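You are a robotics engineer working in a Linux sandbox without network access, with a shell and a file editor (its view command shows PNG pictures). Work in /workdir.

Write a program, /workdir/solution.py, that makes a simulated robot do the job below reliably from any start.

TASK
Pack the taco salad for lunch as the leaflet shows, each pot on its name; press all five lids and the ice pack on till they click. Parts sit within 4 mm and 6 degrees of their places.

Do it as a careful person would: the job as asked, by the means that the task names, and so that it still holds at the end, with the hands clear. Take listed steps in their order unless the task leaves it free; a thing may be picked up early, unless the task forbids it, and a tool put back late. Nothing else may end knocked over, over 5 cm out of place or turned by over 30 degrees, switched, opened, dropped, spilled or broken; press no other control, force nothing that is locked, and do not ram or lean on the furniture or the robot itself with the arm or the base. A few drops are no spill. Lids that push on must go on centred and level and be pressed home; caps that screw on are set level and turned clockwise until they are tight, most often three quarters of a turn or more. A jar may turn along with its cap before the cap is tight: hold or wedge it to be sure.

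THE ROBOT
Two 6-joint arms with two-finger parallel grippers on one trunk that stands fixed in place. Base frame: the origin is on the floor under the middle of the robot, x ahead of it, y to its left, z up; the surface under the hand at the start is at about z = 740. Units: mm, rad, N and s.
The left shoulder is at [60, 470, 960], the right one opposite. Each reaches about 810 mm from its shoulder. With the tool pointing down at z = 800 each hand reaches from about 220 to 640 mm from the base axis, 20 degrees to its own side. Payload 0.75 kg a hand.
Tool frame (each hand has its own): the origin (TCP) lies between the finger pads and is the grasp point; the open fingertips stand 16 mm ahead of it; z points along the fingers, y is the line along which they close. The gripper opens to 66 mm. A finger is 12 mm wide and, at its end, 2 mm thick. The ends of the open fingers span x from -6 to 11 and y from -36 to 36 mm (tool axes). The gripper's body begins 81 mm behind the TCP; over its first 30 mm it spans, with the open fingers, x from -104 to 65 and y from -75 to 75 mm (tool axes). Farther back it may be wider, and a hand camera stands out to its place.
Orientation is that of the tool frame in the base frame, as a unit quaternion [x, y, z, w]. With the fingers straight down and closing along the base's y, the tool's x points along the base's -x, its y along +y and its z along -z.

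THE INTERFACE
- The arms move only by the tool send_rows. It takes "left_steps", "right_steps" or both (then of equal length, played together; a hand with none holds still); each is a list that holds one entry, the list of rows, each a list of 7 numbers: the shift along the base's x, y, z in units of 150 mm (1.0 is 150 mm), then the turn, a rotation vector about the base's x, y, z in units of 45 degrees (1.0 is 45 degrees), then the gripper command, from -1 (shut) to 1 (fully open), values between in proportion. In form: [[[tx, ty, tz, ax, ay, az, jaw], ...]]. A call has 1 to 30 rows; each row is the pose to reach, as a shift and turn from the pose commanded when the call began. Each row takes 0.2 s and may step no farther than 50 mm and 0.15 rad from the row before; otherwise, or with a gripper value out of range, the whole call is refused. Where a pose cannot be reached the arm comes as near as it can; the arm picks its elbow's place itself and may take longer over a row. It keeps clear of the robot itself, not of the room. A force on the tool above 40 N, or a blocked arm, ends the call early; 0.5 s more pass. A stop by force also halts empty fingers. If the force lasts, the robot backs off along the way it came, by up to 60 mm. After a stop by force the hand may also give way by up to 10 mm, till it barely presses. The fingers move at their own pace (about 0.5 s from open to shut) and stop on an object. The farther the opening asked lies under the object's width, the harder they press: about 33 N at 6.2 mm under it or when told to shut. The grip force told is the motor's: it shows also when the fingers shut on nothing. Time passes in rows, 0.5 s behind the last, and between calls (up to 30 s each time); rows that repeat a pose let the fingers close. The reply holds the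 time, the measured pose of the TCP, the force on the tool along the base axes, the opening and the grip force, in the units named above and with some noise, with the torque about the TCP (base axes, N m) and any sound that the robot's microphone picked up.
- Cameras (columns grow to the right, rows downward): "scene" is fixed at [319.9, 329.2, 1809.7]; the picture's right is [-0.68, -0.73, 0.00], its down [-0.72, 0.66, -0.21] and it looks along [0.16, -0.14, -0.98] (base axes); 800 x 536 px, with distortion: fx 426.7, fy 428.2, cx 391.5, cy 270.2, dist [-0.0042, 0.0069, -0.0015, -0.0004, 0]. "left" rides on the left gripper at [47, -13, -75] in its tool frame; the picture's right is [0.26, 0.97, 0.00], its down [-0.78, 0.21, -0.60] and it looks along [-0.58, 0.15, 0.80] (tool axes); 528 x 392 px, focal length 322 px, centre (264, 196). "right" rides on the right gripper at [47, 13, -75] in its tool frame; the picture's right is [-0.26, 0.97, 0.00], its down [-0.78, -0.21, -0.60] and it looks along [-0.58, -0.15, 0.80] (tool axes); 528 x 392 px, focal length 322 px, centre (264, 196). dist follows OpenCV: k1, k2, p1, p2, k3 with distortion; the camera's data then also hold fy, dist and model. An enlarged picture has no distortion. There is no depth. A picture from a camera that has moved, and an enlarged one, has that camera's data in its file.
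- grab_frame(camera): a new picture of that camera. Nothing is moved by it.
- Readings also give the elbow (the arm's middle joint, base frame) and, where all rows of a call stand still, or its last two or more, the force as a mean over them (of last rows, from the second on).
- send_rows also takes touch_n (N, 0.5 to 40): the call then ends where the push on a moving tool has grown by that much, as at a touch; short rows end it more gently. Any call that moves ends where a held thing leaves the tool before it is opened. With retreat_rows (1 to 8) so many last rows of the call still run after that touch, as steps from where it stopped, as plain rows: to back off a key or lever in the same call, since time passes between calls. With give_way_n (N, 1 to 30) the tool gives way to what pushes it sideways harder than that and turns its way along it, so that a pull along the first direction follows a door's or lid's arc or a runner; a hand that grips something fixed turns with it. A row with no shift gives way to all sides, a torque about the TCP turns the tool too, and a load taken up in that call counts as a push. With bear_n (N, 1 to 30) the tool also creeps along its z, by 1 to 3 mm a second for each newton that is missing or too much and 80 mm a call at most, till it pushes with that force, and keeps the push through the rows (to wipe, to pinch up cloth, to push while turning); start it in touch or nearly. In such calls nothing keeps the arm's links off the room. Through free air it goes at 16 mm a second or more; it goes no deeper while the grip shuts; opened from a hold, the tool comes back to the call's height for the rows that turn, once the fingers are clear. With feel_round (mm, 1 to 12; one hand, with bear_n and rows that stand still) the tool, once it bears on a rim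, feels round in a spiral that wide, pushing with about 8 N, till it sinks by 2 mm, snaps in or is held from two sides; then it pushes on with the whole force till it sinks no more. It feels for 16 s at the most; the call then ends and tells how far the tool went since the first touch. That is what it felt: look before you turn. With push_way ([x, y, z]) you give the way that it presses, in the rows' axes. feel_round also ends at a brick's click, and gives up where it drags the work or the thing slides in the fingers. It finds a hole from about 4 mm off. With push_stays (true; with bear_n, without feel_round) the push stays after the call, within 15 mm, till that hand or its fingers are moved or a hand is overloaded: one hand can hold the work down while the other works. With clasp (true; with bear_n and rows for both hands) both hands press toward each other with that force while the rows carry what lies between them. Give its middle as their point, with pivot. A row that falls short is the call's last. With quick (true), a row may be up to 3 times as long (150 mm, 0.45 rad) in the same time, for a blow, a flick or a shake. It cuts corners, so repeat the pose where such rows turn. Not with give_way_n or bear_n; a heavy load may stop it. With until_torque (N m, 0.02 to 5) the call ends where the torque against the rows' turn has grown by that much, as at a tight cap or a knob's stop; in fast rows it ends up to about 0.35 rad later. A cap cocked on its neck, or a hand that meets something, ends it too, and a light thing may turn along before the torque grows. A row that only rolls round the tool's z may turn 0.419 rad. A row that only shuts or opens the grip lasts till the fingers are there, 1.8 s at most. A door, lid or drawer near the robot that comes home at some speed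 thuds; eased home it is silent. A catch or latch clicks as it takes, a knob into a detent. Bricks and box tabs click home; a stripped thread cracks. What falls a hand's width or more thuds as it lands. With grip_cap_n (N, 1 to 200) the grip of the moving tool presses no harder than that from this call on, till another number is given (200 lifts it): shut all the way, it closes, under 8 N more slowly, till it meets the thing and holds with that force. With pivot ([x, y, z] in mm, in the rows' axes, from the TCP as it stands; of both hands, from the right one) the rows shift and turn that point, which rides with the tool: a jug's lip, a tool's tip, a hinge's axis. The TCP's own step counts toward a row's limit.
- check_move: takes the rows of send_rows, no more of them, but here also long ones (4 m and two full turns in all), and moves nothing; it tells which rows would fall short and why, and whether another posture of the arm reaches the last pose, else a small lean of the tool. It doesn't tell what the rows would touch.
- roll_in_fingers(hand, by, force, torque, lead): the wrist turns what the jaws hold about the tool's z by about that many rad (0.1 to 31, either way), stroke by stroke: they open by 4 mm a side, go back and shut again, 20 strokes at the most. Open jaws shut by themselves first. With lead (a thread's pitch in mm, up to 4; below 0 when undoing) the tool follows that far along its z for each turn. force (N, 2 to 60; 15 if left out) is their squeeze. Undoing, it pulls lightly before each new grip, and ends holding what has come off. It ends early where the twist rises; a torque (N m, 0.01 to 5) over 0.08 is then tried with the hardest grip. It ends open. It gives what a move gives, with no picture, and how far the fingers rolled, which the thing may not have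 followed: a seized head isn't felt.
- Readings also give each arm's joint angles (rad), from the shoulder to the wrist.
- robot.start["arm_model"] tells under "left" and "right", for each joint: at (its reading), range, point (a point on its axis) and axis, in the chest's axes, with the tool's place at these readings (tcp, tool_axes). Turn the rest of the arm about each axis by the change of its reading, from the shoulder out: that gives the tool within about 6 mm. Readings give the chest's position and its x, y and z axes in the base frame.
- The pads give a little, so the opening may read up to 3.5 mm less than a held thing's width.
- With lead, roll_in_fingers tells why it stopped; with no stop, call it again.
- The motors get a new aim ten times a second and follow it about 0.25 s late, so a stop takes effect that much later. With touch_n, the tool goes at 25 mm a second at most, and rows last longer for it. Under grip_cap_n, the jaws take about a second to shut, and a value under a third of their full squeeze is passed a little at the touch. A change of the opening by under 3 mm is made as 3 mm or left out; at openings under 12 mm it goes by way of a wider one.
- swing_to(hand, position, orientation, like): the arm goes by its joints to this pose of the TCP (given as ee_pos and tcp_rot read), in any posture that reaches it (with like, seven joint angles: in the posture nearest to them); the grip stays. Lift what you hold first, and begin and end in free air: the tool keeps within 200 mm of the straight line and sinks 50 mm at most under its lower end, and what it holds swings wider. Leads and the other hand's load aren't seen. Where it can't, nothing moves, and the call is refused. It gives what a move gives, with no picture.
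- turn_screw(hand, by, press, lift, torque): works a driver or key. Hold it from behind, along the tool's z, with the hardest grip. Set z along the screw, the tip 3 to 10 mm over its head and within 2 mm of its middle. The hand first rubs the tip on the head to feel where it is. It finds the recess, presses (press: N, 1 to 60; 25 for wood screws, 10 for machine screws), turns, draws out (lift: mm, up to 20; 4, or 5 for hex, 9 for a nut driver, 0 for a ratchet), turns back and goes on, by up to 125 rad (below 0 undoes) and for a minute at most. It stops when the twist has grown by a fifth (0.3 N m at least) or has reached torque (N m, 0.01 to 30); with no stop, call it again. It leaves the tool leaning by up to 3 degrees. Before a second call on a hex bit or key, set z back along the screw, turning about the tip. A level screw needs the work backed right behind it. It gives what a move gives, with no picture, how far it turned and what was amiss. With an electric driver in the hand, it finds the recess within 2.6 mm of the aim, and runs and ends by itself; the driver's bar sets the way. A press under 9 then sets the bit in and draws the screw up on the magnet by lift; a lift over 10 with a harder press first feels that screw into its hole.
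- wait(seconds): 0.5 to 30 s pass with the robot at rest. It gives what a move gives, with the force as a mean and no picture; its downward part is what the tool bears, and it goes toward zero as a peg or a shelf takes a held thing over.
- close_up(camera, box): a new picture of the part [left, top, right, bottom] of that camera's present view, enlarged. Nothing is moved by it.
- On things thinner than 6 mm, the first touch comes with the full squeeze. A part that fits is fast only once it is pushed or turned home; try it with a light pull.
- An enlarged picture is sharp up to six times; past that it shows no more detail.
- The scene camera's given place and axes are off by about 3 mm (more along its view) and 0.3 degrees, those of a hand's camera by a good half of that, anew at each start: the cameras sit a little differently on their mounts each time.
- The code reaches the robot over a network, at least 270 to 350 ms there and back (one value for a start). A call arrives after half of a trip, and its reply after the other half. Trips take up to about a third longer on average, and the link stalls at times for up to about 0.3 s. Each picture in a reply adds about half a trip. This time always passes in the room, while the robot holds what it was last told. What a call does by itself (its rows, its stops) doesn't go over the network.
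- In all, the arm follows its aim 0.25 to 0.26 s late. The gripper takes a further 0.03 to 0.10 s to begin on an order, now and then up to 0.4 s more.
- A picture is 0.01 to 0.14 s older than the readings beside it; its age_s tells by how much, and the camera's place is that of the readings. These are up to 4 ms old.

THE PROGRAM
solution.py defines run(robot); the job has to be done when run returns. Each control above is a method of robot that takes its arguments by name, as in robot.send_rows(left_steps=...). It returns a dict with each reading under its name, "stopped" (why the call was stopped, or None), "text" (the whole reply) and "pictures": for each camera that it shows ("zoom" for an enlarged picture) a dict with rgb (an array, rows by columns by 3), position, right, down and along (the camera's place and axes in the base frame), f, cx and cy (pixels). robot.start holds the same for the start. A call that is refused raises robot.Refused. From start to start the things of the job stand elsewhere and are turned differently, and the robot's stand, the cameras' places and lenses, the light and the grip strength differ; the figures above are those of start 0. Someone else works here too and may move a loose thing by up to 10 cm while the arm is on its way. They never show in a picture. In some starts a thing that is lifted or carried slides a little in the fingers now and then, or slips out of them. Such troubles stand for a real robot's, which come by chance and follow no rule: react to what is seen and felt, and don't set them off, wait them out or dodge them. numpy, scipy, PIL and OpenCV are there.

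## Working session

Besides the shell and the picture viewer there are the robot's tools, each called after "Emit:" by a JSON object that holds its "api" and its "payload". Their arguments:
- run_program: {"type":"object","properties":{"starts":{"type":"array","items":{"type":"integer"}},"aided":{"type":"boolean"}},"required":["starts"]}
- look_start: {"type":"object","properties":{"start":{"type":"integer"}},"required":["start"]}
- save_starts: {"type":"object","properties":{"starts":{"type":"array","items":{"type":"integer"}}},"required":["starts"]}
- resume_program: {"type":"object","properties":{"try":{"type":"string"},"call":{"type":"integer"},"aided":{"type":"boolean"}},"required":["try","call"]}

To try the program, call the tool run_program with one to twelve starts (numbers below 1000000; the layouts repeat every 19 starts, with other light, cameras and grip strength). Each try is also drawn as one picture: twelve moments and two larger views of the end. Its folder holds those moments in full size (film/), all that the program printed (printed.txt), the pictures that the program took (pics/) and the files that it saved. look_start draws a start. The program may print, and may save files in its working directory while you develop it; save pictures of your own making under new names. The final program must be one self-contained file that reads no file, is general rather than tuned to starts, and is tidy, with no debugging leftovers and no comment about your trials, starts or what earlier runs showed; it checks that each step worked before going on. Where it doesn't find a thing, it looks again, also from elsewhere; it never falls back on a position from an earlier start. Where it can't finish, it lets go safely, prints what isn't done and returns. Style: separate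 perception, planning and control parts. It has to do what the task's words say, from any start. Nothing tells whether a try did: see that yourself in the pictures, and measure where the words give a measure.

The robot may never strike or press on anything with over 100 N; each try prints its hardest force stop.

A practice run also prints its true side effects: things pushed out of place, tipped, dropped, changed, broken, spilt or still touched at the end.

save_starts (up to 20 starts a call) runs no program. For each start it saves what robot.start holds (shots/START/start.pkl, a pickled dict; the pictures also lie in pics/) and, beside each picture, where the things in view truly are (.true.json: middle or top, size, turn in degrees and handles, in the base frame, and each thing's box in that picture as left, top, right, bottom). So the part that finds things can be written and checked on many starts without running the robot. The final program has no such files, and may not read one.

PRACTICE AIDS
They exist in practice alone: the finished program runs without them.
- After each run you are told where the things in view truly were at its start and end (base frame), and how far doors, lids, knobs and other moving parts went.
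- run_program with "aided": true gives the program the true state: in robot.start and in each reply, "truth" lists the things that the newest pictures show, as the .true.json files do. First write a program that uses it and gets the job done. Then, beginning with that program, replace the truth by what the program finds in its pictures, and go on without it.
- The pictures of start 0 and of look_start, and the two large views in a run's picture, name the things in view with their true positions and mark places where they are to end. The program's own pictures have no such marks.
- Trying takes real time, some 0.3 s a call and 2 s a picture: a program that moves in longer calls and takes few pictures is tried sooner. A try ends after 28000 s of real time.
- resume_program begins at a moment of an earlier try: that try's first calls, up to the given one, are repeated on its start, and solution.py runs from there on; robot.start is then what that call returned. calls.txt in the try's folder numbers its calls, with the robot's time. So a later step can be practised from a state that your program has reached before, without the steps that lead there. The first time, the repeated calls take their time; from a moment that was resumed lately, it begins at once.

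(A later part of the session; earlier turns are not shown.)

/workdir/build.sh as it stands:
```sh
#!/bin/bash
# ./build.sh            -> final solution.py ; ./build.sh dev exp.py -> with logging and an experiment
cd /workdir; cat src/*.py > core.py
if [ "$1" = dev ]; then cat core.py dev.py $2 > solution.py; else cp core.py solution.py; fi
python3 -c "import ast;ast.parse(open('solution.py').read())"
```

Emit:
{"api": "run_program", "payload": {"starts": [161,151,153,152,156,122]}}

```text
start 161: the program ran to its end; ended at 1297 s after 631 calls; force stops 0; side effects: none; picture: runs/036_start161/film.png
truly, at the start (base frame, mm): salad tub middle [537.0, 193.0, 785.0], turned 172.0 degrees; pot holder middle [570.0, 410.0, 759.0], turned -99.0 degrees; mince pot middle [302.0, 424.0, 768.0], turned -129.0 degrees; bean pot middle [320.0, 500.0, 768.0], turned -90.0 degrees; tomato pot middle [408.0, 498.0, 768.0], turned 86.0 degrees; cheese pot middle [390.0, 367.0, 768.0], turned 85.0 degrees; travel fork middle [281.0, 8.0, 752.0], turned 65.0 degrees; pot lid middle [401.0, 43.0, 753.0], turned -90.0 degrees; pot lid middle [401.0, -29.0, 753.0], turned -90.0 degrees; pot lid middle [402.0, -101.0, 753.0], turned -90.0 degrees; pot lid middle [402.0, -173.0, 753.0], turned -90.0 degrees; tub lid middle [560.0, -153.0, 751.0], turned -80.0 degrees; ice pack middle [317.0, -146.0, 758.0], turned -90.0 degrees; prep board middle [356.0, -66.0, 743.0], turned -90.0 degrees; prep board middle [360.0, 450.0, 743.0], turned -90.0 degrees
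truly, at the end (base frame, mm): salad tub middle [352.0, 187.0, 785.0], turned -174.0 degrees; pot holder middle [353.0, 186.0, 793.0], turned -175.0 degrees; travel fork middle [354.0, 186.0, 809.0], turned -175.0 degrees; pot lid middle [412.0, 150.0, 816.0], turned -112.0 degrees; pot lid middle [303.0, 139.0, 816.0], turned 36.0 degrees; tub lid middle [352.0, 187.0, 833.0], turned 6.0 degrees; ice pack middle [352.0, 187.0, 846.0], turned 6.0 degrees; prep board middle [360.0, 450.0, 743.0], turned -90.0 degrees
gains {'scene': 1.0, 'right': 1.0, 'left': 1.0}
Trouble: the pot lid is not seen where it should be
The lunch is packed.
END calls 631 sim 1296.7 real 1373 cpu 56 troubles 1

start 151: the program ran to its end; ended at 1712 s after 815 calls; force stops 0; side effects: none; picture: runs/036_start151/film.png
truly, at the start (base frame, mm): salad tub middle [604.0, 149.0, 785.0], turned -89.0 degrees; pot holder middle [678.0, 405.0, 759.0], turned -90.0 degrees; mince pot middle [409.0, 344.0, 768.0], turned -152.0 degrees; bean pot middle [451.0, 416.0, 768.0], turned -172.0 degrees; tomato pot middle [530.0, 440.0, 768.0], turned -102.0 degrees; cheese pot middle [543.0, 338.0, 768.0], turned 81.0 degrees; travel fork middle [438.0, 28.0, 751.0], turned 93.0 degrees; pot lid middle [509.0, -23.0, 753.0], turned -89.0 degrees; pot lid middle [510.0, -95.0, 753.0], turned -89.0 degrees; pot lid middle [511.0, -167.0, 753.0], turned -89.0 degrees; pot lid middle [512.0, -239.0, 753.0], turned -89.0 degrees; tub lid middle [658.0, -107.0, 751.0], turned -89.0 degrees; ice pack middle [404.0, -155.0, 758.0], turned -32.0 degrees; prep board middle [465.0, -132.0, 743.0], turned -89.0 degrees; prep board middle [481.0, 400.0, 743.0], turned -102.0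 degrees
truly, at the end (base frame, mm): salad tub middle [528.0, 165.0, 785.0], turned -76.0 degrees; travel fork middle [529.0, 165.0, 809.0], turned -75.0 degrees; pot lid middle [555.0, 229.0, 816.0], turned 9.0 degrees; pot lid middle [474.0, 208.0, 816.0], turned 31.0 degrees; pot lid middle [582.0, 121.0, 816.0], turned -15.0 degrees; tub lid middle [528.0, 165.0, 833.0], turned -76.0 degrees; ice pack middle [528.0, 165.0, 845.0], turned 104.0 degrees; prep board middle [481.0, 400.0, 743.0], turned -102.0 degrees
gains {'scene': 1.0, 'right': 1.0, 'left': 1.9}
The lunch is packed.
END calls 815 sim 1711.4 real 1740 cpu 66 troubles 0

start 153: the program ran to its end; ended at 1747 s after 814 calls; force stops 0; side effects: none; picture: runs/036_start153/film.png
truly, at the start (base frame, mm): salad tub middle [641.0, 150.0, 785.0], turned 12.0 degrees; pot holder middle [664.0, 370.0, 759.0], turned -98.0 degrees; mince pot middle [420.0, 350.0, 768.0], turned -90.0 degrees; bean pot middle [402.0, 428.0, 768.0], turned 76.0 degrees; tomato pot middle [498.0, 420.0, 768.0], turned -111.0 degrees; cheese pot middle [499.0, 313.0, 768.0], turned -177.0 degrees; travel fork middle [443.0, -59.0, 752.0], turned 90.0 degrees; pot lid middle [505.0, -21.0, 753.0], turned -89.0 degrees; pot lid middle [506.0, -93.0, 753.0], turned -89.0 degrees; pot lid middle [507.0, -165.0, 753.0], turned -89.0 degrees; pot lid middle [507.0, -237.0, 753.0], turned -89.0 degrees; tub lid middle [675.0, -105.0, 751.0], turned -87.0 degrees; ice pack middle [405.0, -193.0, 758.0], turned 146.0 degrees; prep board middle [461.0, -130.0, 743.0], turned -89.0 degrees; prep board middle [460.0, 400.0, 743.0], turned -90.0 degrees
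truly, at the end (base frame, mm): salad tub middle [519.0, 171.0, 785.0], turned 12.0 degrees; tub lid middle [519.0, 171.0, 833.0], turned 13.0 degrees; ice pack middle [519.0, 171.0, 845.0], turned 13.0 degrees; prep board middle [460.0, 400.0, 743.0], turned -90.0 degrees
gains {'scene': 1.0, 'right': 1.0, 'left': 1.9}
The lunch is packed.
END calls 814 sim 1746.7 real 1754 cpu 60 troubles 0

start 152: the program ran to its end; ended at 1654 s after 804 calls; force stops 0; side effects: none; picture: runs/036_start152/film.png
truly, at the start (base frame, mm): salad tub middle [625.0, 158.0, 785.0], turned -9.0 degrees; pot holder middle [652.0, 387.0, 759.0], turned -95.0 degrees; mince pot middle [426.0, 345.0, 768.0], turned -172.0 degrees; bean pot middle [396.0, 440.0, 768.0], turned -86.0 degrees; tomato pot middle [476.0, 446.0, 768.0], turned -86.0 degrees; cheese pot middle [496.0, 349.0, 768.0], turned 138.0 degrees; travel fork middle [435.0, 29.0, 751.0], turned 97.0 degrees; pot lid middle [508.0, -22.0, 753.0], turned -90.0 degrees; pot lid middle [380.0, -92.0, 753.0], turned 144.0 degrees; pot lid middle [508.0, -166.0, 753.0], turned -90.0 degrees; pot lid middle [508.0, -238.0, 753.0], turned -90.0 degrees; tub lid middle [663.0, -68.0, 751.0], turned -83.0 degrees; ice pack middle [395.0, -249.0, 758.0], turned -25.0 degrees; prep board middle [463.0, -130.0, 743.0], turned -90.0 degrees; prep board middle [440.0, 393.0, 743.0], turned -86.0 degrees
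truly, at the end (base frame, mm): salad tub middle [524.0, 167.0, 785.0], turned -21.0 degrees; travel fork middle [524.0, 167.0, 809.0], turned -21.0 degrees; pot lid middle [489.0, 226.0, 816.0], turned 168.0 degrees; pot lid middle [591.0, 187.0, 816.0], turned -133.0 degrees; tub lid middle [524.0, 167.0, 833.0], turned -21.0 degrees; ice pack middle [524.0, 167.0, 845.0], turned 159.0 degrees; prep board middle [440.0, 393.0, 743.0], turned -86.0 degrees
gains {'scene': 1.0, 'right': 1.0, 'left': 1.9}
The lunch is packed.
END calls 804 sim 1654.3 real 1749 cpu 60 troubles 0

start 156: the program ran to its end; ended at 1343 s after 638 calls; force stops 0; side effects: none; picture: runs/036_start156/film.png
truly, at the start (base frame, mm): salad tub middle [478.0, 60.0, 785.0], turned -88.0 degrees; pot holder middle [561.0, 335.0, 759.0], turned 70.0 degrees; mince pot middle [307.0, 193.0, 768.0], turned 93.0 degrees; bean pot middle [291.0, 339.0, 768.0], turned 154.0 degrees; tomato pot middle [369.0, 328.0, 768.0], turned -118.0 degrees; cheese pot middle [391.0, 225.0, 768.0], turned 94.0 degrees; travel fork middle [304.0, -152.0, 752.0], turned 120.0 degrees; pot lid middle [394.0, -93.0, 753.0], turned 90.0 degrees; pot lid middle [399.0, -175.0, 753.0], turned -179.0 degrees; pot lid middle [411.0, -263.0, 753.0], turned -93.0 degrees; pot lid middle [407.0, -335.0, 753.0], turned -93.0 degrees; tub lid middle [565.0, -195.0, 751.0], turned -90.0 degrees; ice pack middle [324.0, -302.0, 758.0], turned -93.0 degrees; prep board middle [368.0, -225.0, 743.0], turned -93.0 degrees; prep board middle [360.0, 300.0, 743.0], turned -90.0 degrees
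truly, at the end (base frame, mm): salad tub middle [329.0, 50.0, 785.0], turned -87.0 degrees; pot holder middle [330.0, 50.0, 793.0], turned -87.0 degrees; mince pot middle [370.0, 107.0, 798.0], turned -157.0 degrees; bean pot middle [374.0, -2.0, 798.0], turned 166.0 degrees; tomato pot middle [286.0, 103.0, 798.0], turned -56.0 degrees; cheese pot middle [291.0, -8.0, 798.0], turned -14.0 degrees; travel fork middle [331.0, 50.0, 809.0], turned -87.0 degrees; pot lid middle [370.0, 107.0, 816.0], turned 61.0 degrees; pot lid middle [286.0, 103.0, 816.0], turned 167.0 degrees; pot lid middle [374.0, -2.0, 816.0], turned -154.0 degrees; pot lid middle [291.0, -8.0, 816.0], turned -138.0 degrees; tub lid middle [329.0, 50.0, 833.0], turned -87.0 degrees; ice pack middle [329.0, 50.0, 845.0], turned -87.0 degrees; prep board middle [360.0, 300.0, 743.0], turned -90.0 degrees; prep board middle [368.0, -225.0, 743.0], turned -93.0 degrees
gains {'scene': 1.0, 'right': 1.0, 'left': 1.9}
Trouble: the tub lid is not seen where it should be
The lunch is packed.
END calls 638 sim 1342.6 real 1415 cpu 59 troubles 1

start 122: the program ran to its end; ended at 1372 s after 641 calls; force stops 0; side effects: none; picture: runs/036_start122/film.png
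truly, at the start (base frame, mm): salad tub middle [574.0, 69.0, 785.0], turned 173.0 degrees; pot holder middle [606.0, 300.0, 759.0], turned -90.0 degrees; mince pot middle [370.0, 250.0, 768.0], turned -90.0 degrees; bean pot middle [381.0, 313.0, 768.0], turned -80.0 degrees; tomato pot middle [458.0, 312.0, 768.0], turned -141.0 degrees; cheese pot middle [478.0, 200.0, 768.0], turned -2.0 degrees; travel fork middle [368.0, -116.0, 752.0], turned 94.0 degrees; pot lid middle [446.0, -110.0, 753.0], turned -88.0 degrees; pot lid middle [449.0, -182.0, 753.0], turned -88.0 degrees; pot lid middle [452.0, -254.0, 753.0], turned -88.0 degrees; pot lid middle [455.0, -326.0, 753.0], turned -88.0 degrees; tub lid middle [618.0, -164.0, 751.0], turned -92.0 degrees; ice pack middle [369.0, -301.0, 758.0], turned -88.0 degrees; prep board middle [410.0, 300.0, 743.0], turned -90.0 degrees; prep board middle [405.0, -220.0, 743.0], turned -88.0 degrees
truly, at the end (base frame, mm): salad tub middle [402.0, 57.0, 785.0], turned -174.0 degrees; pot holder middle [402.0, 56.0, 793.0], turned 6.0 degrees; mince pot middle [343.0, 92.0, 798.0], turned -101.0 degrees; bean pot middle [452.0, 103.0, 798.0], turned 22.0 degrees; tomato pot middle [352.0, 9.0, 798.0], turned 123.0 degrees; cheese pot middle [462.0, 20.0, 798.0], turned -9.0 degrees; travel fork middle [402.0, 55.0, 809.0], turned 6.0 degrees; pot lid middle [452.0, 103.0, 816.0], turned -90.0 degrees; tub lid middle [402.0, 57.0, 833.0], turned -174.0 degrees; ice pack middle [402.0, 57.0, 845.0], turned -174.0 degrees; prep board middle [410.0, 300.0, 743.0], turned -90.0 degrees; prep board middle [405.0, -220.0, 743.0], turned -88.0 degrees
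gains {'scene': 1.0, 'right': 1.0, 'left': 1.0}
Trouble: the tub is not seen where it should be
The lunch is packed.
END calls 641 sim 1372.3 real 1429 cpu 58 troubles 1
```

```bash
cd /workdir && cp -r src tmp/src_036 && ./build.sh && cmp solution.py core.py && grep -c -i -E "truth|pickle|Glare|dev_run|trace\.txt" solution.py; python3 -m pyflakes solution.py 2>&1 | head -5; awk 'length>150' solution.py | wc -l
```

```text
0
python3.13: No module named pyflakes
0
```

Emit:
{"api": "run_program", "payload": {"starts": [165,166,167,168,169,170,171,172,173,174,175,176]}}

```text
start 165: the program ran to its end; ended at 1879 s after 862 calls; force stops 0; side effects: none; picture: runs/037_start165/film.png
truly, at the start (base frame, mm): salad tub middle [589.0, 46.0, 785.0], turned -174.0 degrees; pot holder middle [593.0, 300.0, 759.0], turned -89.0 degrees; mince pot middle [360.0, 208.0, 768.0], turned 149.0 degrees; bean pot middle [341.0, 330.0, 768.0], turned 93.0 degrees; tomato pot middle [455.0, 333.0, 768.0], turned -92.0 degrees; cheese pot middle [472.0, 258.0, 768.0], turned -72.0 degrees; travel fork middle [360.0, -148.0, 752.0], turned 124.0 degrees; pot lid middle [458.0, -122.0, 753.0], turned -90.0 degrees; pot lid middle [458.0, -194.0, 753.0], turned -90.0 degrees; pot lid middle [458.0, -266.0, 753.0], turned -90.0 degrees; pot lid middle [458.0, -338.0, 753.0], turned -90.0 degrees; tub lid middle [616.0, -249.0, 751.0], turned -86.0 degrees; ice pack middle [347.0, -299.0, 758.0], turned 56.0 degrees; prep board middle [413.0, -230.0, 743.0], turned -90.0 degrees; prep board middle [413.0, 285.0, 743.0], turned -92.0 degrees
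truly, at the end (base frame, mm): salad tub middle [581.0, 88.0, 785.0], turned -174.0 degrees; mince pot middle [642.0, 52.0, 798.0], turned -157.0 degrees; tub lid middle [581.0, 88.0, 833.0], turned 7.0 degrees; ice pack middle [581.0, 88.0, 846.0], turned -173.0 degrees; prep board middle [413.0, 285.0, 743.0], turned -92.0 degrees; prep board middle [413.0, -230.0, 743.0], turned -90.0 degrees
Trouble: the tub is not seen where it should be
The lunch is packed.

start 166: the program ran to its end; ended at 1284 s after 610 calls; force stops 0; side effects: none; picture: runs/037_start166/film.png
truly, at the start (base frame, mm): salad tub middle [529.0, 55.0, 785.0], turned 24.0 degrees; pot holder middle [600.0, 295.0, 759.0], turned -90.0 degrees; mince pot middle [344.0, 228.0, 768.0], turned -44.0 degrees; bean pot middle [350.0, 331.0, 768.0], turned -130.0 degrees; tomato pot middle [453.0, 355.0, 768.0], turned -87.0 degrees; cheese pot middle [429.0, 270.0, 768.0], turned 15.0 degrees; travel fork middle [373.0, -164.0, 752.0], turned -90.0 degrees; pot lid middle [458.0, -122.0, 753.0], turned -90.0 degrees; pot lid middle [458.0, -194.0, 753.0], turned -90.0 degrees; pot lid middle [458.0, -266.0, 753.0], turned -90.0 degrees; pot lid middle [458.0, -338.0, 753.0], turned -90.0 degrees; tub lid middle [643.0, -307.0, 751.0], turned -58.0 degrees; ice pack middle [326.0, -309.0, 758.0], turned -105.0 degrees; prep board middle [413.0, -230.0, 743.0], turned -90.0 degrees; prep board middle [415.0, 303.0, 743.0], turned -87.0 degrees
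truly, at the end (base frame, mm): salad tub middle [391.0, 17.0, 785.0], turned 0.0 degrees; pot holder middle [392.0, 17.0, 793.0], turned 0.0 degrees; mince pot middle [337.0, 60.0, 798.0], turned -121.0 degrees; bean pot middle [446.0, 60.0, 798.0], turned -38.0 degrees; tomato pot middle [336.0, -26.0, 798.0], turned 161.0 degrees; cheese pot middle [448.0, -24.0, 798.0], turned 1.0 degrees; travel fork middle [393.0, 17.0, 809.0], turned 0.0 degrees; pot lid middle [446.0, 60.0, 816.0], turned -74.0 degrees; pot lid middle [337.0, 60.0, 816.0], turned 3.0 degrees; pot lid middle [448.0, -24.0, 816.0], turned -63.0 degrees; tub lid middle [391.0, 17.0, 833.0], turned 1.0 degrees; ice pack middle [391.0, 17.0, 845.0], turned -179.0 degrees; prep board middle [415.0, 303.0, 743.0], turned -87.0 degrees; prep board middle [413.0, -230.0, 743.0], turned -90.0 degrees
The lunch is packed.

start 167: the program ran to its end; ended at 1266 s after 623 calls; force stops 0; side effects: none; picture: runs/037_start167/film.png
truly, at the start (base frame, mm): salad tub middle [501.0, -68.0, 785.0], turned -89.0 degrees; pot holder middle [575.0, 173.0, 759.0], turned -93.0 degrees; mince pot middle [325.0, 116.0, 768.0], turned -163.0 degrees; bean pot middle [335.0, 221.0, 768.0], turned -80.0 degrees; tomato pot middle [430.0, 255.0, 768.0], turned 109.0 degrees; cheese pot middle [411.0, 113.0, 768.0], turned 108.0 degrees; travel fork middle [322.0, -222.0, 752.0], turned 107.0 degrees; pot lid middle [408.0, -222.0, 753.0], turned -90.0 degrees; pot lid middle [408.0, -294.0, 753.0], turned -90.0 degrees; pot lid middle [408.0, -366.0, 753.0], turned -90.0 degrees; pot lid middle [461.0, -444.0, 751.0], turned 8.0 degrees; tub lid middle [565.0, -295.0, 751.0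], turned -90.0 degrees; ice pack middle [311.0, -377.0, 758.0], turned -116.0 degrees; prep board middle [363.0, -330.0, 743.0], turned -90.0 degrees; prep board middle [360.0, 200.0, 743.0], turned -90.0 degrees; lunch leaflet middle [775.0, -56.0, 873.0], turned -92.0 degrees
truly, at the end (base frame, mm): salad tub middle [339.0, -33.0, 785.0], turned -88.0 degrees; pot holder middle [341.0, -34.0, 793.0], turned -88.0 degrees; mince pot middle [381.0, 23.0, 798.0], turned -55.0 degrees; bean pot middle [384.0, -87.0, 798.0], turned -83.0 degrees; tomato pot middle [297.0, 19.0, 798.0], turned 171.0 degrees; cheese pot middle [301.0, -91.0, 798.0], turned 2.0 degrees; travel fork middle [341.0, -33.0, 809.0], turned -88.0 degrees; pot lid middle [381.0, 23.0, 816.0], turned -83.0 degrees; pot lid middle [297.0, 19.0, 816.0], turned -85.0 degrees; pot lid middle [384.0, -87.0, 816.0], turned -145.0 degrees; pot lid middle [301.0, -91.0, 816.0], turned 146.0 degrees; tub lid middle [339.0, -33.0, 833.0], turned -88.0 degrees; ice pack middle [339.0, -33.0, 845.0], turned -88.0 degrees; prep board middle [363.0, -329.0, 743.0], turned -90.0 degrees; prep board middle [360.0, 200.0, 743.0], turned -90.0 degrees
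Trouble: the cheese pot is not seen where it should be
The lunch is packed.

start 168: the program ran to its end; ended at 1296 s after 618 calls; force stops 0; side effects: none; picture: runs/037_start168/film.png
truly, at the start (base frame, mm): salad tub middle [470.0, 52.0, 785.0], turned -89.0 degrees; pot holder middle [554.0, 284.0, 759.0], turned -88.0 degrees; mince pot middle [273.0, 201.0, 766.0], turned 22.0 degrees; bean pot middle [281.0, 337.0, 768.0], turned -16.0 degrees; tomato pot middle [354.0, 331.0, 768.0], turned -69.0 degrees; cheese pot middle [421.0, 216.0, 768.0], turned -130.0 degrees; travel fork middle [312.0, -163.0, 752.0], turned -86.0 degrees; pot lid middle [395.0, -116.0, 753.0], turned -87.0 degrees; pot lid middle [399.0, -188.0, 753.0], turned -87.0 degrees; pot lid middle [403.0, -260.0, 753.0], turned -87.0 degrees; pot lid middle [416.0, -335.0, 753.0], turned -66.0 degrees; tub lid middle [562.0, -204.0, 751.0], turned -93.0 degrees; ice pack middle [321.0, -309.0, 758.0], turned -87.0 degrees; prep board middle [356.0, -227.0, 743.0], turned -87.0 degrees; prep board middle [360.0, 300.0, 743.0], turned -90.0 degrees
truly, at the end (base frame, mm): salad tub middle [327.0, 40.0, 785.0], turned -87.0 degrees; pot holder middle [328.0, 38.0, 793.0], turned -87.0 degrees; mince pot middle [367.0, 95.0, 798.0], turned -155.0 degrees; bean pot middle [372.0, -15.0, 798.0], turned -53.0 degrees; tomato pot middle [283.0, 90.0, 798.0], turned -6.0 degrees; cheese pot middle [288.0, -19.0, 798.0], turned 122.0 degrees; travel fork middle [327.0, 39.0, 809.0], turned -88.0 degrees; pot lid middle [367.0, 95.0, 816.0], turned -82.0 degrees; pot lid middle [283.0, 90.0, 816.0], turned -98.0 degrees; pot lid middle [372.0, -15.0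, 816.0], turned -141.0 degrees; pot lid middle [288.0, -19.0, 816.0], turned 58.0 degrees; tub lid middle [327.0, 40.0, 833.0], turned -87.0 degrees; ice pack middle [327.0, 39.0, 845.0], turned -87.0 degrees; prep board middle [360.0, 300.0, 743.0], turned -90.0 degrees; prep board middle [356.0, -226.0, 743.0], turned -86.0 degrees
The lunch is packed.

start 169: the program ran to its end; ended at 1428 s after 690 calls; force stops 0; side effects: none; picture: runs/037_start169/film.png
truly, at the start (base frame, mm): salad tub middle [571.0, 59.0, 785.0], turned 156.0 degrees; pot holder middle [623.0, 299.0, 759.0], turned -96.0 degrees; mince pot middle [349.0, 216.0, 768.0], turned 13.0 degrees; bean pot middle [329.0, 329.0, 768.0], turned -49.0 degrees; tomato pot middle [432.0, 353.0, 768.0], turned -92.0 degrees; cheese pot middle [429.0, 253.0, 768.0], turned -92.0 degrees; travel fork middle [348.0, -151.0, 752.0], turned -114.0 degrees; pot lid middle [458.0, -122.0, 753.0], turned -90.0 degrees; pot lid middle [458.0, -194.0, 753.0], turned -90.0 degrees; pot lid middle [458.0, -266.0, 753.0], turned -90.0 degrees; pot lid middle [458.0, -338.0, 753.0], turned -90.0 degrees; tub lid middle [635.0, -283.0, 751.0], turned -172.0 degrees; ice pack middle [339.0, -294.0, 758.0], turned 70.0 degrees; prep board middle [413.0, -230.0, 743.0], turned -90.0 degrees; prep board middle [390.0, 304.0, 743.0], turned -92.0 degrees
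truly, at the end (base frame, mm): salad tub middle [406.0, 22.0, 785.0], turned -178.0 degrees; pot holder middle [406.0, 22.0, 793.0], turned 2.0 degrees; mince pot middle [349.0, 61.0, 798.0], turned -62.0 degrees; bean pot middle [459.0, 65.0, 798.0], turned 69.0 degrees; tomato pot middle [353.0, -21.0, 798.0], turned 165.0 degrees; cheese pot middle [461.0, -20.0, 798.0], turned -106.0 degrees; travel fork middle [405.0, 21.0, 809.0], turned 1.0 degrees; pot lid middle [459.0, 65.0, 816.0], turned -91.0 degrees; pot lid middle [349.0, 61.0, 816.0], turned -70.0 degrees; pot lid middle [461.0, -20.0, 816.0], turned -43.0 degrees; tub lid middle [406.0, 22.0, 833.0], turned -178.0 degrees; ice pack middle [406.0, 21.0, 845.0], turned 2.0 degrees; prep board middle [390.0, 304.0, 743.0], turned -92.0 degrees; prep board middle [413.0, -230.0, 743.0], turned -90.0 degrees
Trouble: the tub is not seen where it should be
Trouble: the pot lid is not seen where it should be
The lunch is packed.

start 170: the program ran to its end; ended at 1882 s after 877 calls; force stops 0; side effects: none; picture: runs/037_start170/film.png
truly, at the start (base frame, mm): salad tub middle [604.0, 149.0, 785.0], turned -89.0 degrees; pot holder middle [678.0, 405.0, 759.0], turned -90.0 degrees; mince pot middle [409.0, 344.0, 768.0], turned -152.0 degrees; bean pot middle [451.0, 416.0, 768.0], turned -172.0 degrees; tomato pot middle [530.0, 440.0, 768.0], turned -102.0 degrees; cheese pot middle [543.0, 338.0, 768.0], turned 81.0 degrees; travel fork middle [438.0, 28.0, 751.0], turned 93.0 degrees; pot lid middle [509.0, -23.0, 753.0], turned -89.0 degrees; pot lid middle [510.0, -95.0, 753.0], turned -89.0 degrees; pot lid middle [511.0, -167.0, 753.0], turned -89.0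 degrees; pot lid middle [512.0, -239.0, 753.0], turned -89.0 degrees; tub lid middle [658.0, -107.0, 751.0], turned -89.0 degrees; ice pack middle [404.0, -155.0, 758.0], turned -32.0 degrees; prep board middle [465.0, -132.0, 743.0], turned -89.0 degrees; prep board middle [481.0, 400.0, 743.0], turned -102.0 degrees
truly, at the end (base frame, mm): salad tub middle [532.0, 163.0, 785.0], turned -76.0 degrees; travel fork middle [533.0, 162.0, 809.0], turned -76.0 degrees; tub lid middle [532.0, 163.0, 833.0], turned -76.0 degrees; ice pack middle [532.0, 163.0, 845.0], turned 104.0 degrees; prep board middle [481.0, 400.0, 743.0], turned -102.0 degrees
The lunch is packed.

start 171: the program ran to its end; ended at 1589 s after 778 calls; force stops 0; side effects: none; picture: runs/037_start171/film.png
truly, at the start (base frame, mm): salad tub middle [625.0, 158.0, 785.0], turned -9.0 degrees; pot holder middle [652.0, 387.0, 759.0], turned -95.0 degrees; mince pot middle [426.0, 345.0, 768.0], turned -172.0 degrees; bean pot middle [396.0, 440.0, 768.0], turned -86.0 degrees; tomato pot middle [476.0, 446.0, 768.0], turned -86.0 degrees; cheese pot middle [496.0, 349.0, 768.0], turned 138.0 degrees; travel fork middle [435.0, 29.0, 751.0], turned 97.0 degrees; pot lid middle [508.0, -22.0, 753.0], turned -90.0 degrees; pot lid middle [380.0, -92.0, 753.0], turned 144.0 degrees; pot lid middle [508.0, -166.0, 753.0], turned -90.0 degrees; pot lid middle [508.0, -238.0, 753.0], turned -90.0 degrees; tub lid middle [663.0, -68.0, 751.0], turned -83.0 degrees; ice pack middle [395.0, -249.0, 758.0], turned -25.0 degrees; prep board middle [463.0, -130.0, 743.0], turned -90.0 degrees; prep board middle [440.0, 393.0, 743.0], turned -86.0 degrees
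truly, at the end (base frame, mm): salad tub middle [536.0, 174.0, 785.0], turned 15.0 degrees; mince pot middle [473.0, 201.0, 798.0], turned 157.0 degrees; bean pot middle [580.0, 228.0, 798.0], turned 28.0 degrees; cheese pot middle [601.0, 148.0, 798.0], turned 117.0 degrees; tub lid middle [536.0, 174.0, 833.0], turned 15.0 degrees; ice pack middle [536.0, 174.0, 845.0], turned -165.0 degrees; prep board middle [440.0, 393.0, 743.0], turned -86.0 degrees
The lunch is packed.

start 172: the program ran to its end; ended at 1760 s after 845 calls; force stops 0; side effects: none; picture: runs/037_start172/film.png
truly, at the start (base frame, mm): salad tub middle [641.0, 150.0, 785.0], turned 12.0 degrees; pot holder middle [664.0, 370.0, 759.0], turned -98.0 degrees; mince pot middle [420.0, 350.0, 768.0], turned -90.0 degrees; bean pot middle [402.0, 428.0, 768.0], turned 76.0 degrees; tomato pot middle [498.0, 420.0, 768.0], turned -111.0 degrees; cheese pot middle [499.0, 313.0, 768.0], turned -177.0 degrees; travel fork middle [443.0, -59.0, 752.0], turned 90.0 degrees; pot lid middle [505.0, -21.0, 753.0], turned -89.0 degrees; pot lid middle [506.0, -93.0, 753.0], turned -89.0 degrees; pot lid middle [507.0, -165.0, 753.0], turned -89.0 degrees; pot lid middle [507.0, -237.0, 753.0], turned -89.0 degrees; tub lid middle [675.0, -105.0, 751.0], turned -87.0 degrees; ice pack middle [405.0, -193.0, 758.0], turned 146.0 degrees; prep board middle [461.0, -130.0, 743.0], turned -89.0 degrees; prep board middle [460.0, 400.0, 743.0], turned -90.0 degrees
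truly, at the end (base frame, mm): salad tub middle [520.0, 162.0, 785.0], turned 25.0 degrees; pot holder middle [521.0, 162.0, 793.0], turned -155.0 degrees; cheese pot middle [454.0, 177.0, 798.0], turned 117.0 degrees; pot lid middle [454.0, 177.0, 816.0], turned -108.0 degrees; pot lid middle [589.0, 146.0, 816.0], turned -93.0 degrees; tub lid middle [520.0, 162.0, 833.0], turned 25.0 degrees; ice pack middle [520.0, 162.0, 845.0], turned 25.0 degrees; prep board middle [460.0, 400.0, 743.0], turned -90.0 degrees
Trouble: the pot lid is not seen where it should be
The lunch is packed.

start 173: the program ran to its end; ended at 1372 s after 638 calls; force stops 0; side effects: none; picture: runs/037_start173/film.png
truly, at the start (base frame, mm): salad tub middle [503.0, 49.0, 785.0], turned -98.0 degrees; pot holder middle [566.0, 305.0, 759.0], turned -90.0 degrees; mince pot middle [310.0, 224.0, 768.0], turned 28.0 degrees; bean pot middle [307.0, 347.0, 768.0], turned -149.0 degrees; tomato pot middle [430.0, 301.0, 768.0], turned -163.0 degrees; cheese pot middle [408.0, 227.0, 768.0], turned 159.0 degrees; travel fork middle [285.0, -90.0, 752.0], turned 106.0 degrees; pot lid middle [385.0, -126.0, 753.0], turned -85.0 degrees; pot lid middle [392.0, -198.0, 753.0], turned -85.0 degrees; pot lid middle [399.0, -269.0, 753.0], turned -85.0 degrees; pot lid middle [406.0, -341.0, 753.0], turned -85.0 degrees; tub lid middle [594.0, -303.0, 751.0], turned -77.0 degrees; ice pack middle [319.0, -321.0, 758.0], turned -85.0 degrees; prep board middle [351.0, -238.0, 743.0], turned -85.0 degrees; prep board middle [360.0, 300.0, 743.0], turned -90.0 degrees
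truly, at the end (base frame, mm): salad tub middle [342.0, 55.0, 785.0], turned -50.0 degrees; pot holder middle [344.0, 55.0, 793.0], turned -50.0 degrees; mince pot middle [340.0, 125.0, 798.0], turned 147.0 degrees; bean pot middle [411.0, 40.0, 798.0], turned -107.0 degrees; tomato pot middle [277.0, 70.0, 798.0], turned 55.0 degrees; cheese pot middle [347.0, -14.0, 798.0], turned 79.0 degrees; travel fork middle [344.0, 55.0, 809.0], turned -50.0 degrees; pot lid middle [340.0, 125.0, 816.0], turned -77.0 degrees; pot lid middle [277.0, 70.0, 816.0], turned -56.0 degrees; pot lid middle [411.0, 40.0, 816.0], turned -86.0 degrees; pot lid middle [347.0, -14.0, 816.0], turned -88.0 degrees; tub lid middle [342.0, 55.0, 833.0], turned -50.0 degrees; prep board middle [360.0, 300.0, 743.0], turned -90.0 degrees; prep board middle [349.0, -236.0, 743.0], turned -84.0 degrees
The lunch is packed.

start 174: the program ran to its end; ended at 1720 s after 812 calls; force stops 0; side effects: none; picture: runs/037_start174/film.png
truly, at the start (base frame, mm): salad tub middle [568.0, 89.0, 785.0], turned -172.0 degrees; pot holder middle [650.0, 345.0, 759.0], turned -90.0 degrees; mince pot middle [376.0, 285.0, 767.0], turned 84.0 degrees; bean pot middle [394.0, 380.0, 768.0], turned -48.0 degrees; tomato pot middle [507.0, 401.0, 768.0], turned -92.0 degrees; cheese pot middle [526.0, 325.0, 768.0], turned -117.0 degrees; travel fork middle [412.0, -119.0, 752.0], turned -87.0 degrees; pot lid middle [474.0, -67.0, 753.0], turned -77.0 degrees; pot lid middle [499.0, -144.0, 753.0], turned -87.0 degrees; pot lid middle [503.0, -216.0, 753.0], turned -87.0 degrees; pot lid middle [507.0, -288.0, 753.0], turned -87.0 degrees; tub lid middle [706.0, -169.0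, 751.0], turned 7.0 degrees; ice pack middle [420.0, -265.0, 758.0], turned -87.0 degrees; prep board middle [456.0, -183.0, 743.0], turned -87.0 degrees; prep board middle [465.0, 353.0, 743.0], turned -92.0 degrees
truly, at the end (base frame, mm): salad tub middle [528.0, 140.0, 785.0], turned -173.0 degrees; mince pot middle [588.0, 104.0, 798.0], turned 8.0 degrees; tub lid middle [528.0, 140.0, 833.0], turned 6.0 degrees; ice pack middle [528.0, 140.0, 845.0], turned 7.0 degrees; prep board middle [465.0, 353.0, 743.0], turned -92.0 degrees
The lunch is packed.

start 175: the program ran to its end; ended at 1452 s after 700 calls; force stops 0; side effects: none; picture: runs/037_start175/film.png
truly, at the start (base frame, mm): salad tub middle [478.0, 60.0, 785.0], turned -88.0 degrees; pot holder middle [561.0, 335.0, 759.0], turned 70.0 degrees; mince pot middle [307.0, 193.0, 768.0], turned 93.0 degrees; bean pot middle [291.0, 339.0, 768.0], turned 154.0 degrees; tomato pot middle [369.0, 328.0, 768.0], turned -118.0 degrees; cheese pot middle [391.0, 225.0, 768.0], turned 94.0 degrees; travel fork middle [304.0, -152.0, 752.0], turned 120.0 degrees; pot lid middle [394.0, -93.0, 753.0], turned 90.0 degrees; pot lid middle [399.0, -175.0, 753.0], turned -179.0 degrees; pot lid middle [411.0, -263.0, 753.0], turned -93.0 degrees; pot lid middle [407.0, -335.0, 753.0], turned -93.0 degrees; tub lid middle [565.0, -195.0, 751.0], turned -90.0 degrees; ice pack middle [324.0, -302.0, 758.0], turned -93.0 degrees; prep board middle [368.0, -225.0, 743.0], turned -93.0 degrees; prep board middle [360.0, 300.0, 743.0], turned -90.0 degrees
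truly, at the end (base frame, mm): salad tub middle [452.0, 43.0, 785.0], turned -103.0 degrees; pot holder middle [453.0, 42.0, 793.0], turned -103.0 degrees; bean pot middle [480.0, -21.0, 798.0], turned 171.0 degrees; travel fork middle [452.0, 41.0, 809.0], turned -103.0 degrees; pot lid middle [424.0, 105.0, 816.0], turned -177.0 degrees; pot lid middle [507.0, 85.0, 816.0], turned -59.0 degrees; pot lid middle [400.0, -2.0, 816.0], turned -2.0 degrees; pot lid middle [480.0, -21.0, 816.0], turned -48.0 degrees; tub lid middle [452.0, 43.0, 833.0], turned -103.0 degrees; ice pack middle [452.0, 43.0, 845.0], turned -103.0 degrees; prep board middle [360.0, 300.0, 743.0], turned -90.0 degrees; prep board middle [368.0, -224.0, 743.0], turned -93.0 degrees
Trouble: the tub is not seen where it should be
The lunch is packed.

start 176: the program ran to its end; ended at 1317 s after 637 calls; force stops 0; side effects: none; picture: runs/037_start176/film.png
truly, at the start (base frame, mm): salad tub middle [544.0, 46.0, 785.0], turned -93.0 degrees; pot holder middle [624.0, 306.0, 759.0], turned -89.0 degrees; mince pot middle [362.0, 213.0, 768.0], turned 155.0 degrees; bean pot middle [359.0, 314.0, 768.0], turned -83.0 degrees; tomato pot middle [436.0, 331.0, 768.0], turned -55.0 degrees; cheese pot middle [441.0, 204.0, 768.0], turned 128.0 degrees; travel fork middle [373.0, -164.0, 752.0], turned -90.0 degrees; pot lid middle [458.0, -122.0, 753.0], turned -90.0 degrees; pot lid middle [458.0, -194.0, 753.0], turned -90.0 degrees; pot lid middle [458.0, -266.0, 753.0], turned -90.0 degrees; pot lid middle [481.0, -344.0, 753.0], turned -38.0 degrees; tub lid middle [615.0, -195.0, 751.0], turned -90.0 degrees; ice pack middle [350.0, -299.0, 758.0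], turned 11.0 degrees; prep board middle [413.0, -230.0, 743.0], turned -90.0 degrees; prep board middle [424.0, 298.0, 743.0], turned -83.0 degrees
truly, at the end (base frame, mm): salad tub middle [375.0, 33.0, 785.0], turned -92.0 degrees; pot holder middle [376.0, 32.0, 793.0], turned -92.0 degrees; mince pot middle [419.0, 86.0, 798.0], turned -120.0 degrees; bean pot middle [416.0, -24.0, 798.0], turned -60.0 degrees; tomato pot middle [335.0, 89.0, 798.0], turned -6.0 degrees; cheese pot middle [333.0, -21.0, 798.0], turned 37.0 degrees; travel fork middle [376.0, 34.0, 809.0], turned -92.0 degrees; pot lid middle [335.0, 89.0, 816.0], turned -103.0 degrees; pot lid middle [419.0, 86.0, 816.0], turned -102.0 degrees; pot lid middle [333.0, -21.0, 816.0], turned 13.0 degrees; pot lid middle [416.0, -24.0, 816.0], turned -99.0 degrees; tub lid middle [375.0, 33.0, 833.0], turned -92.0 degrees; ice pack middle [375.0, 33.0, 845.0], turned 88.0 degrees; prep board middle [424.0, 298.0, 743.0], turned -83.0 degrees; prep board middle [413.0, -230.0, 743.0], turned -90.0 degrees
Trouble: the right arm stopped: stopped in row 8 (right hand): the held thing left the tool; the commanded pose is now the measured one
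The tub lid has slipped out of the fingers.
The lunch is packed.
```

View /workdir/runs/037_start173/film.png

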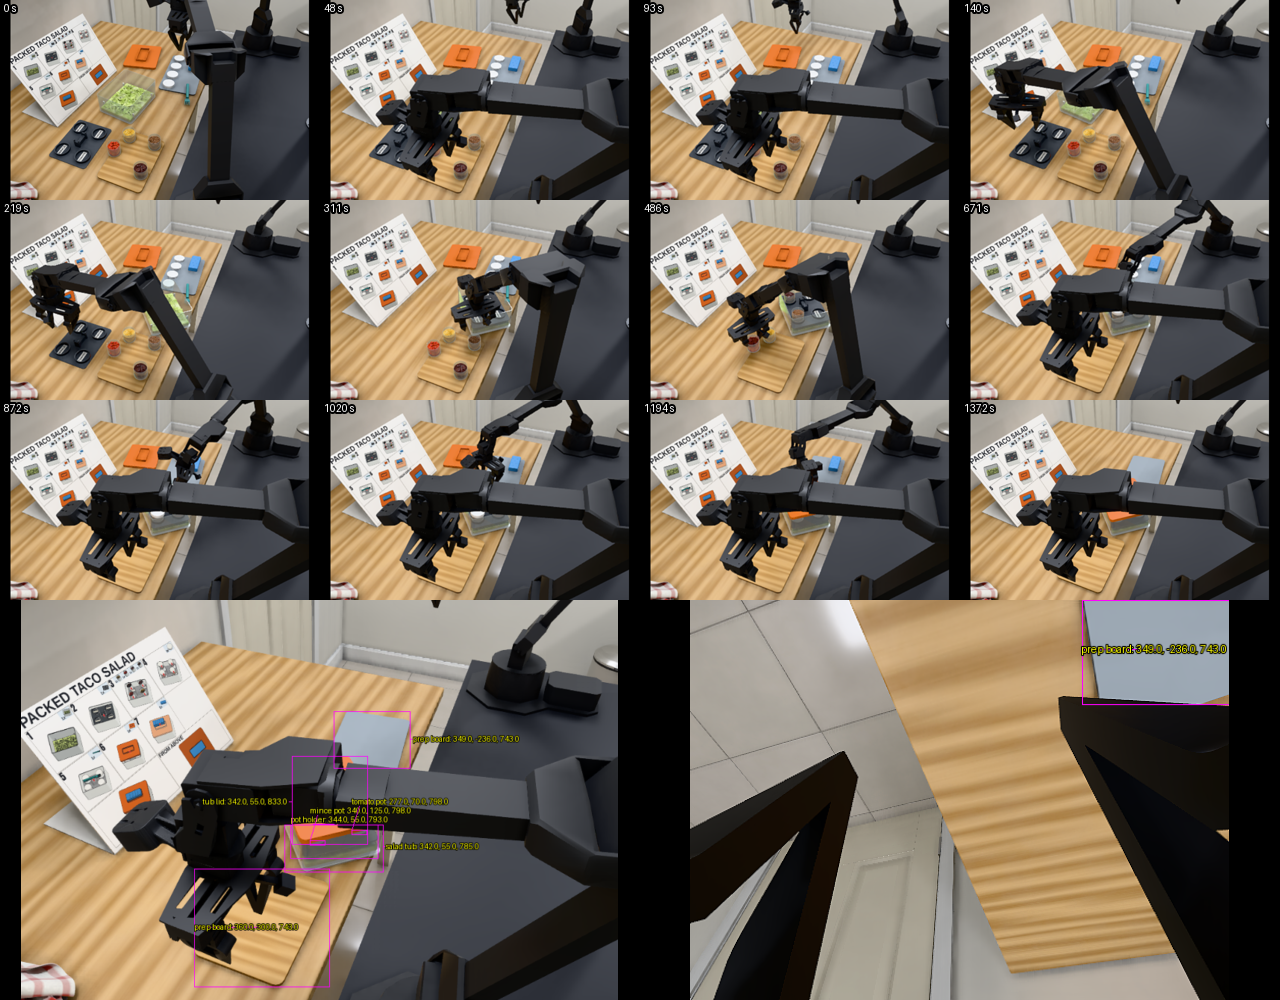

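```bash
cd /workdir && ls runs/037_start173 runs/037_start173/film && tail -n 30 runs/037_start173/printed.txt && ls -la solution.py && wc -l solution.py
```

```text
runs/037_start173:
calls.txt
film
film.png
pics
printed.txt
solution.py

runs/037_start173/film:
00_0s.png
01_48s.png
02_93s.png
03_140s.png
04_219s.png
05_311s.png
06_486s.png
07_671s.png
08_872s.png
09_1020s.png
10_1194s.png
11_1372s.png
The lunch is packed.
-rw-r--r-- 1 agent agent 116999 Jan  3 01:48 solution.py
2365 solution.py
```

```bash
cd /workdir && ls runs/037_start173/pics | grep png | tail -n 12; tail -n 25 runs/037_start173/calls.txt | cut -c1-220; cmp solution.py runs/037_start173/solution.py && echo same
```

```text
616_right.png
618_right.png
620_right.png
637_right.png
640_right.png
648_right.png
652_right.png
654_right.png
663_right.png
670_right.png
672_right.png
674_right.png
614 1318.4 s send_rows
615 1320.6 s send_rows
616 1325.9 s send_rows
617 1326.2 s grab_frame
618 1330.4 s send_rows
619 1330.9 s grab_frame
620 1334.1 s send_rows
621 1334.5 s grab_frame
622 1336.9 s send_rows
623 1339.2 s send_rows
624 1341.2 s send_rows
625 1343.1 s send_rows
626 1344.8 s send_rows
627 1346.7 s send_rows
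628 1348.5 s send_rows
629 1350.2 s send_rows
630 1351.9 s send_rows
631 1353.6 s send_rows
632 1355.3 s send_rows
633 1357.0 s send_rows
634 1359.1 s send_rows
635 1362.0 s send_rows
636 1366.2 s send_rows
637 1370.3 s send_rows
638 1371.4 s swing_to
same
```

```bash
cd /workdir && python3 -c "
from PIL import Image
import glob
fs=sorted(glob.glob('runs/037_start173/pics/*.png'))[-6:]
ims=[Image.open(f).convert('RGB') for f in fs]
w,h=528,392
o=Image.new('RGB',(3*w,2*h))
for i,m in enumerate(ims): o.paste(m.resize((w,h)),((i%3)*w,(i//3)*h))
o.save('tmp/chk173.png'); print(fs)
"
```

```text
['runs/037_start173/pics/652_right.png', 'runs/037_start173/pics/654_right.png', 'runs/037_start173/pics/663_right.png', 'runs/037_start173/pics/670_right.png', 'runs/037_start173/pics/672_right.png', 'runs/037_start173/pics/674_right.png']
```

View /workdir/tmp/chk173.png

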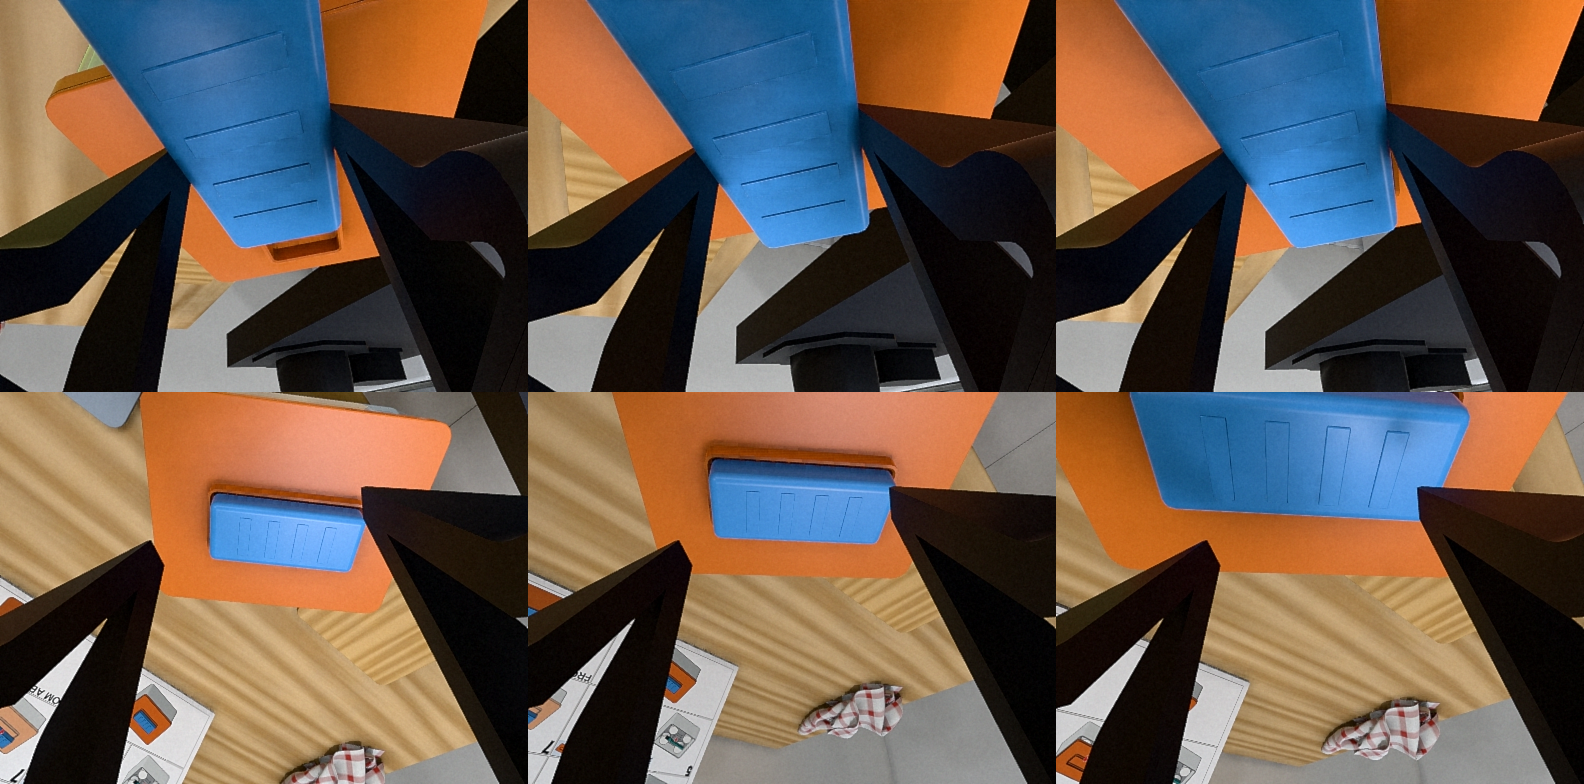

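```bash
cd /workdir && grep -n -i "click" solution.py | head -40; sed -n '/^def run(/,$p' solution.py; grep -n "def .*ice" solution.py
```

```text
2:the fork, the tub's lid and the ice pack. The lids and the ice pack are pressed till they are heard to click.
1343:        self.clicks = 0
1361:        self.clicks += any(sound in reply['text'] for sound in ('snap', 'click'))
1853:    presses: int = 0        # how many more times it may be pressed; none once it has clicked
1854:    clicks: int = 0         # how many clicks had been heard before it was set on
2092:        """Press on the middle of the part with the shut fingertips, harder and harder till it clicks."""
2106:        clicks = arm.clicks
2110:            if arm.clicks == clicks:
2140:    def clicks(self):
2141:        return sum(arm.clicks for arm in self.arms)
2319:        seat.presses, seat.clicks = MOST_PRESSES if seat.rest else 0, self.clicks
2350:        """Press the part home, unless it has clicked by now. One that will not click is taken off and set on anew."""
2351:        if self.clicks == seat.clicks:
2353:        if self.clicks > seat.clicks:
2357:            print(f'The {seat.part.name} has not clicked.')
def run(robot):
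    job = Job(robot)
    job.work()
    job.finish()
```

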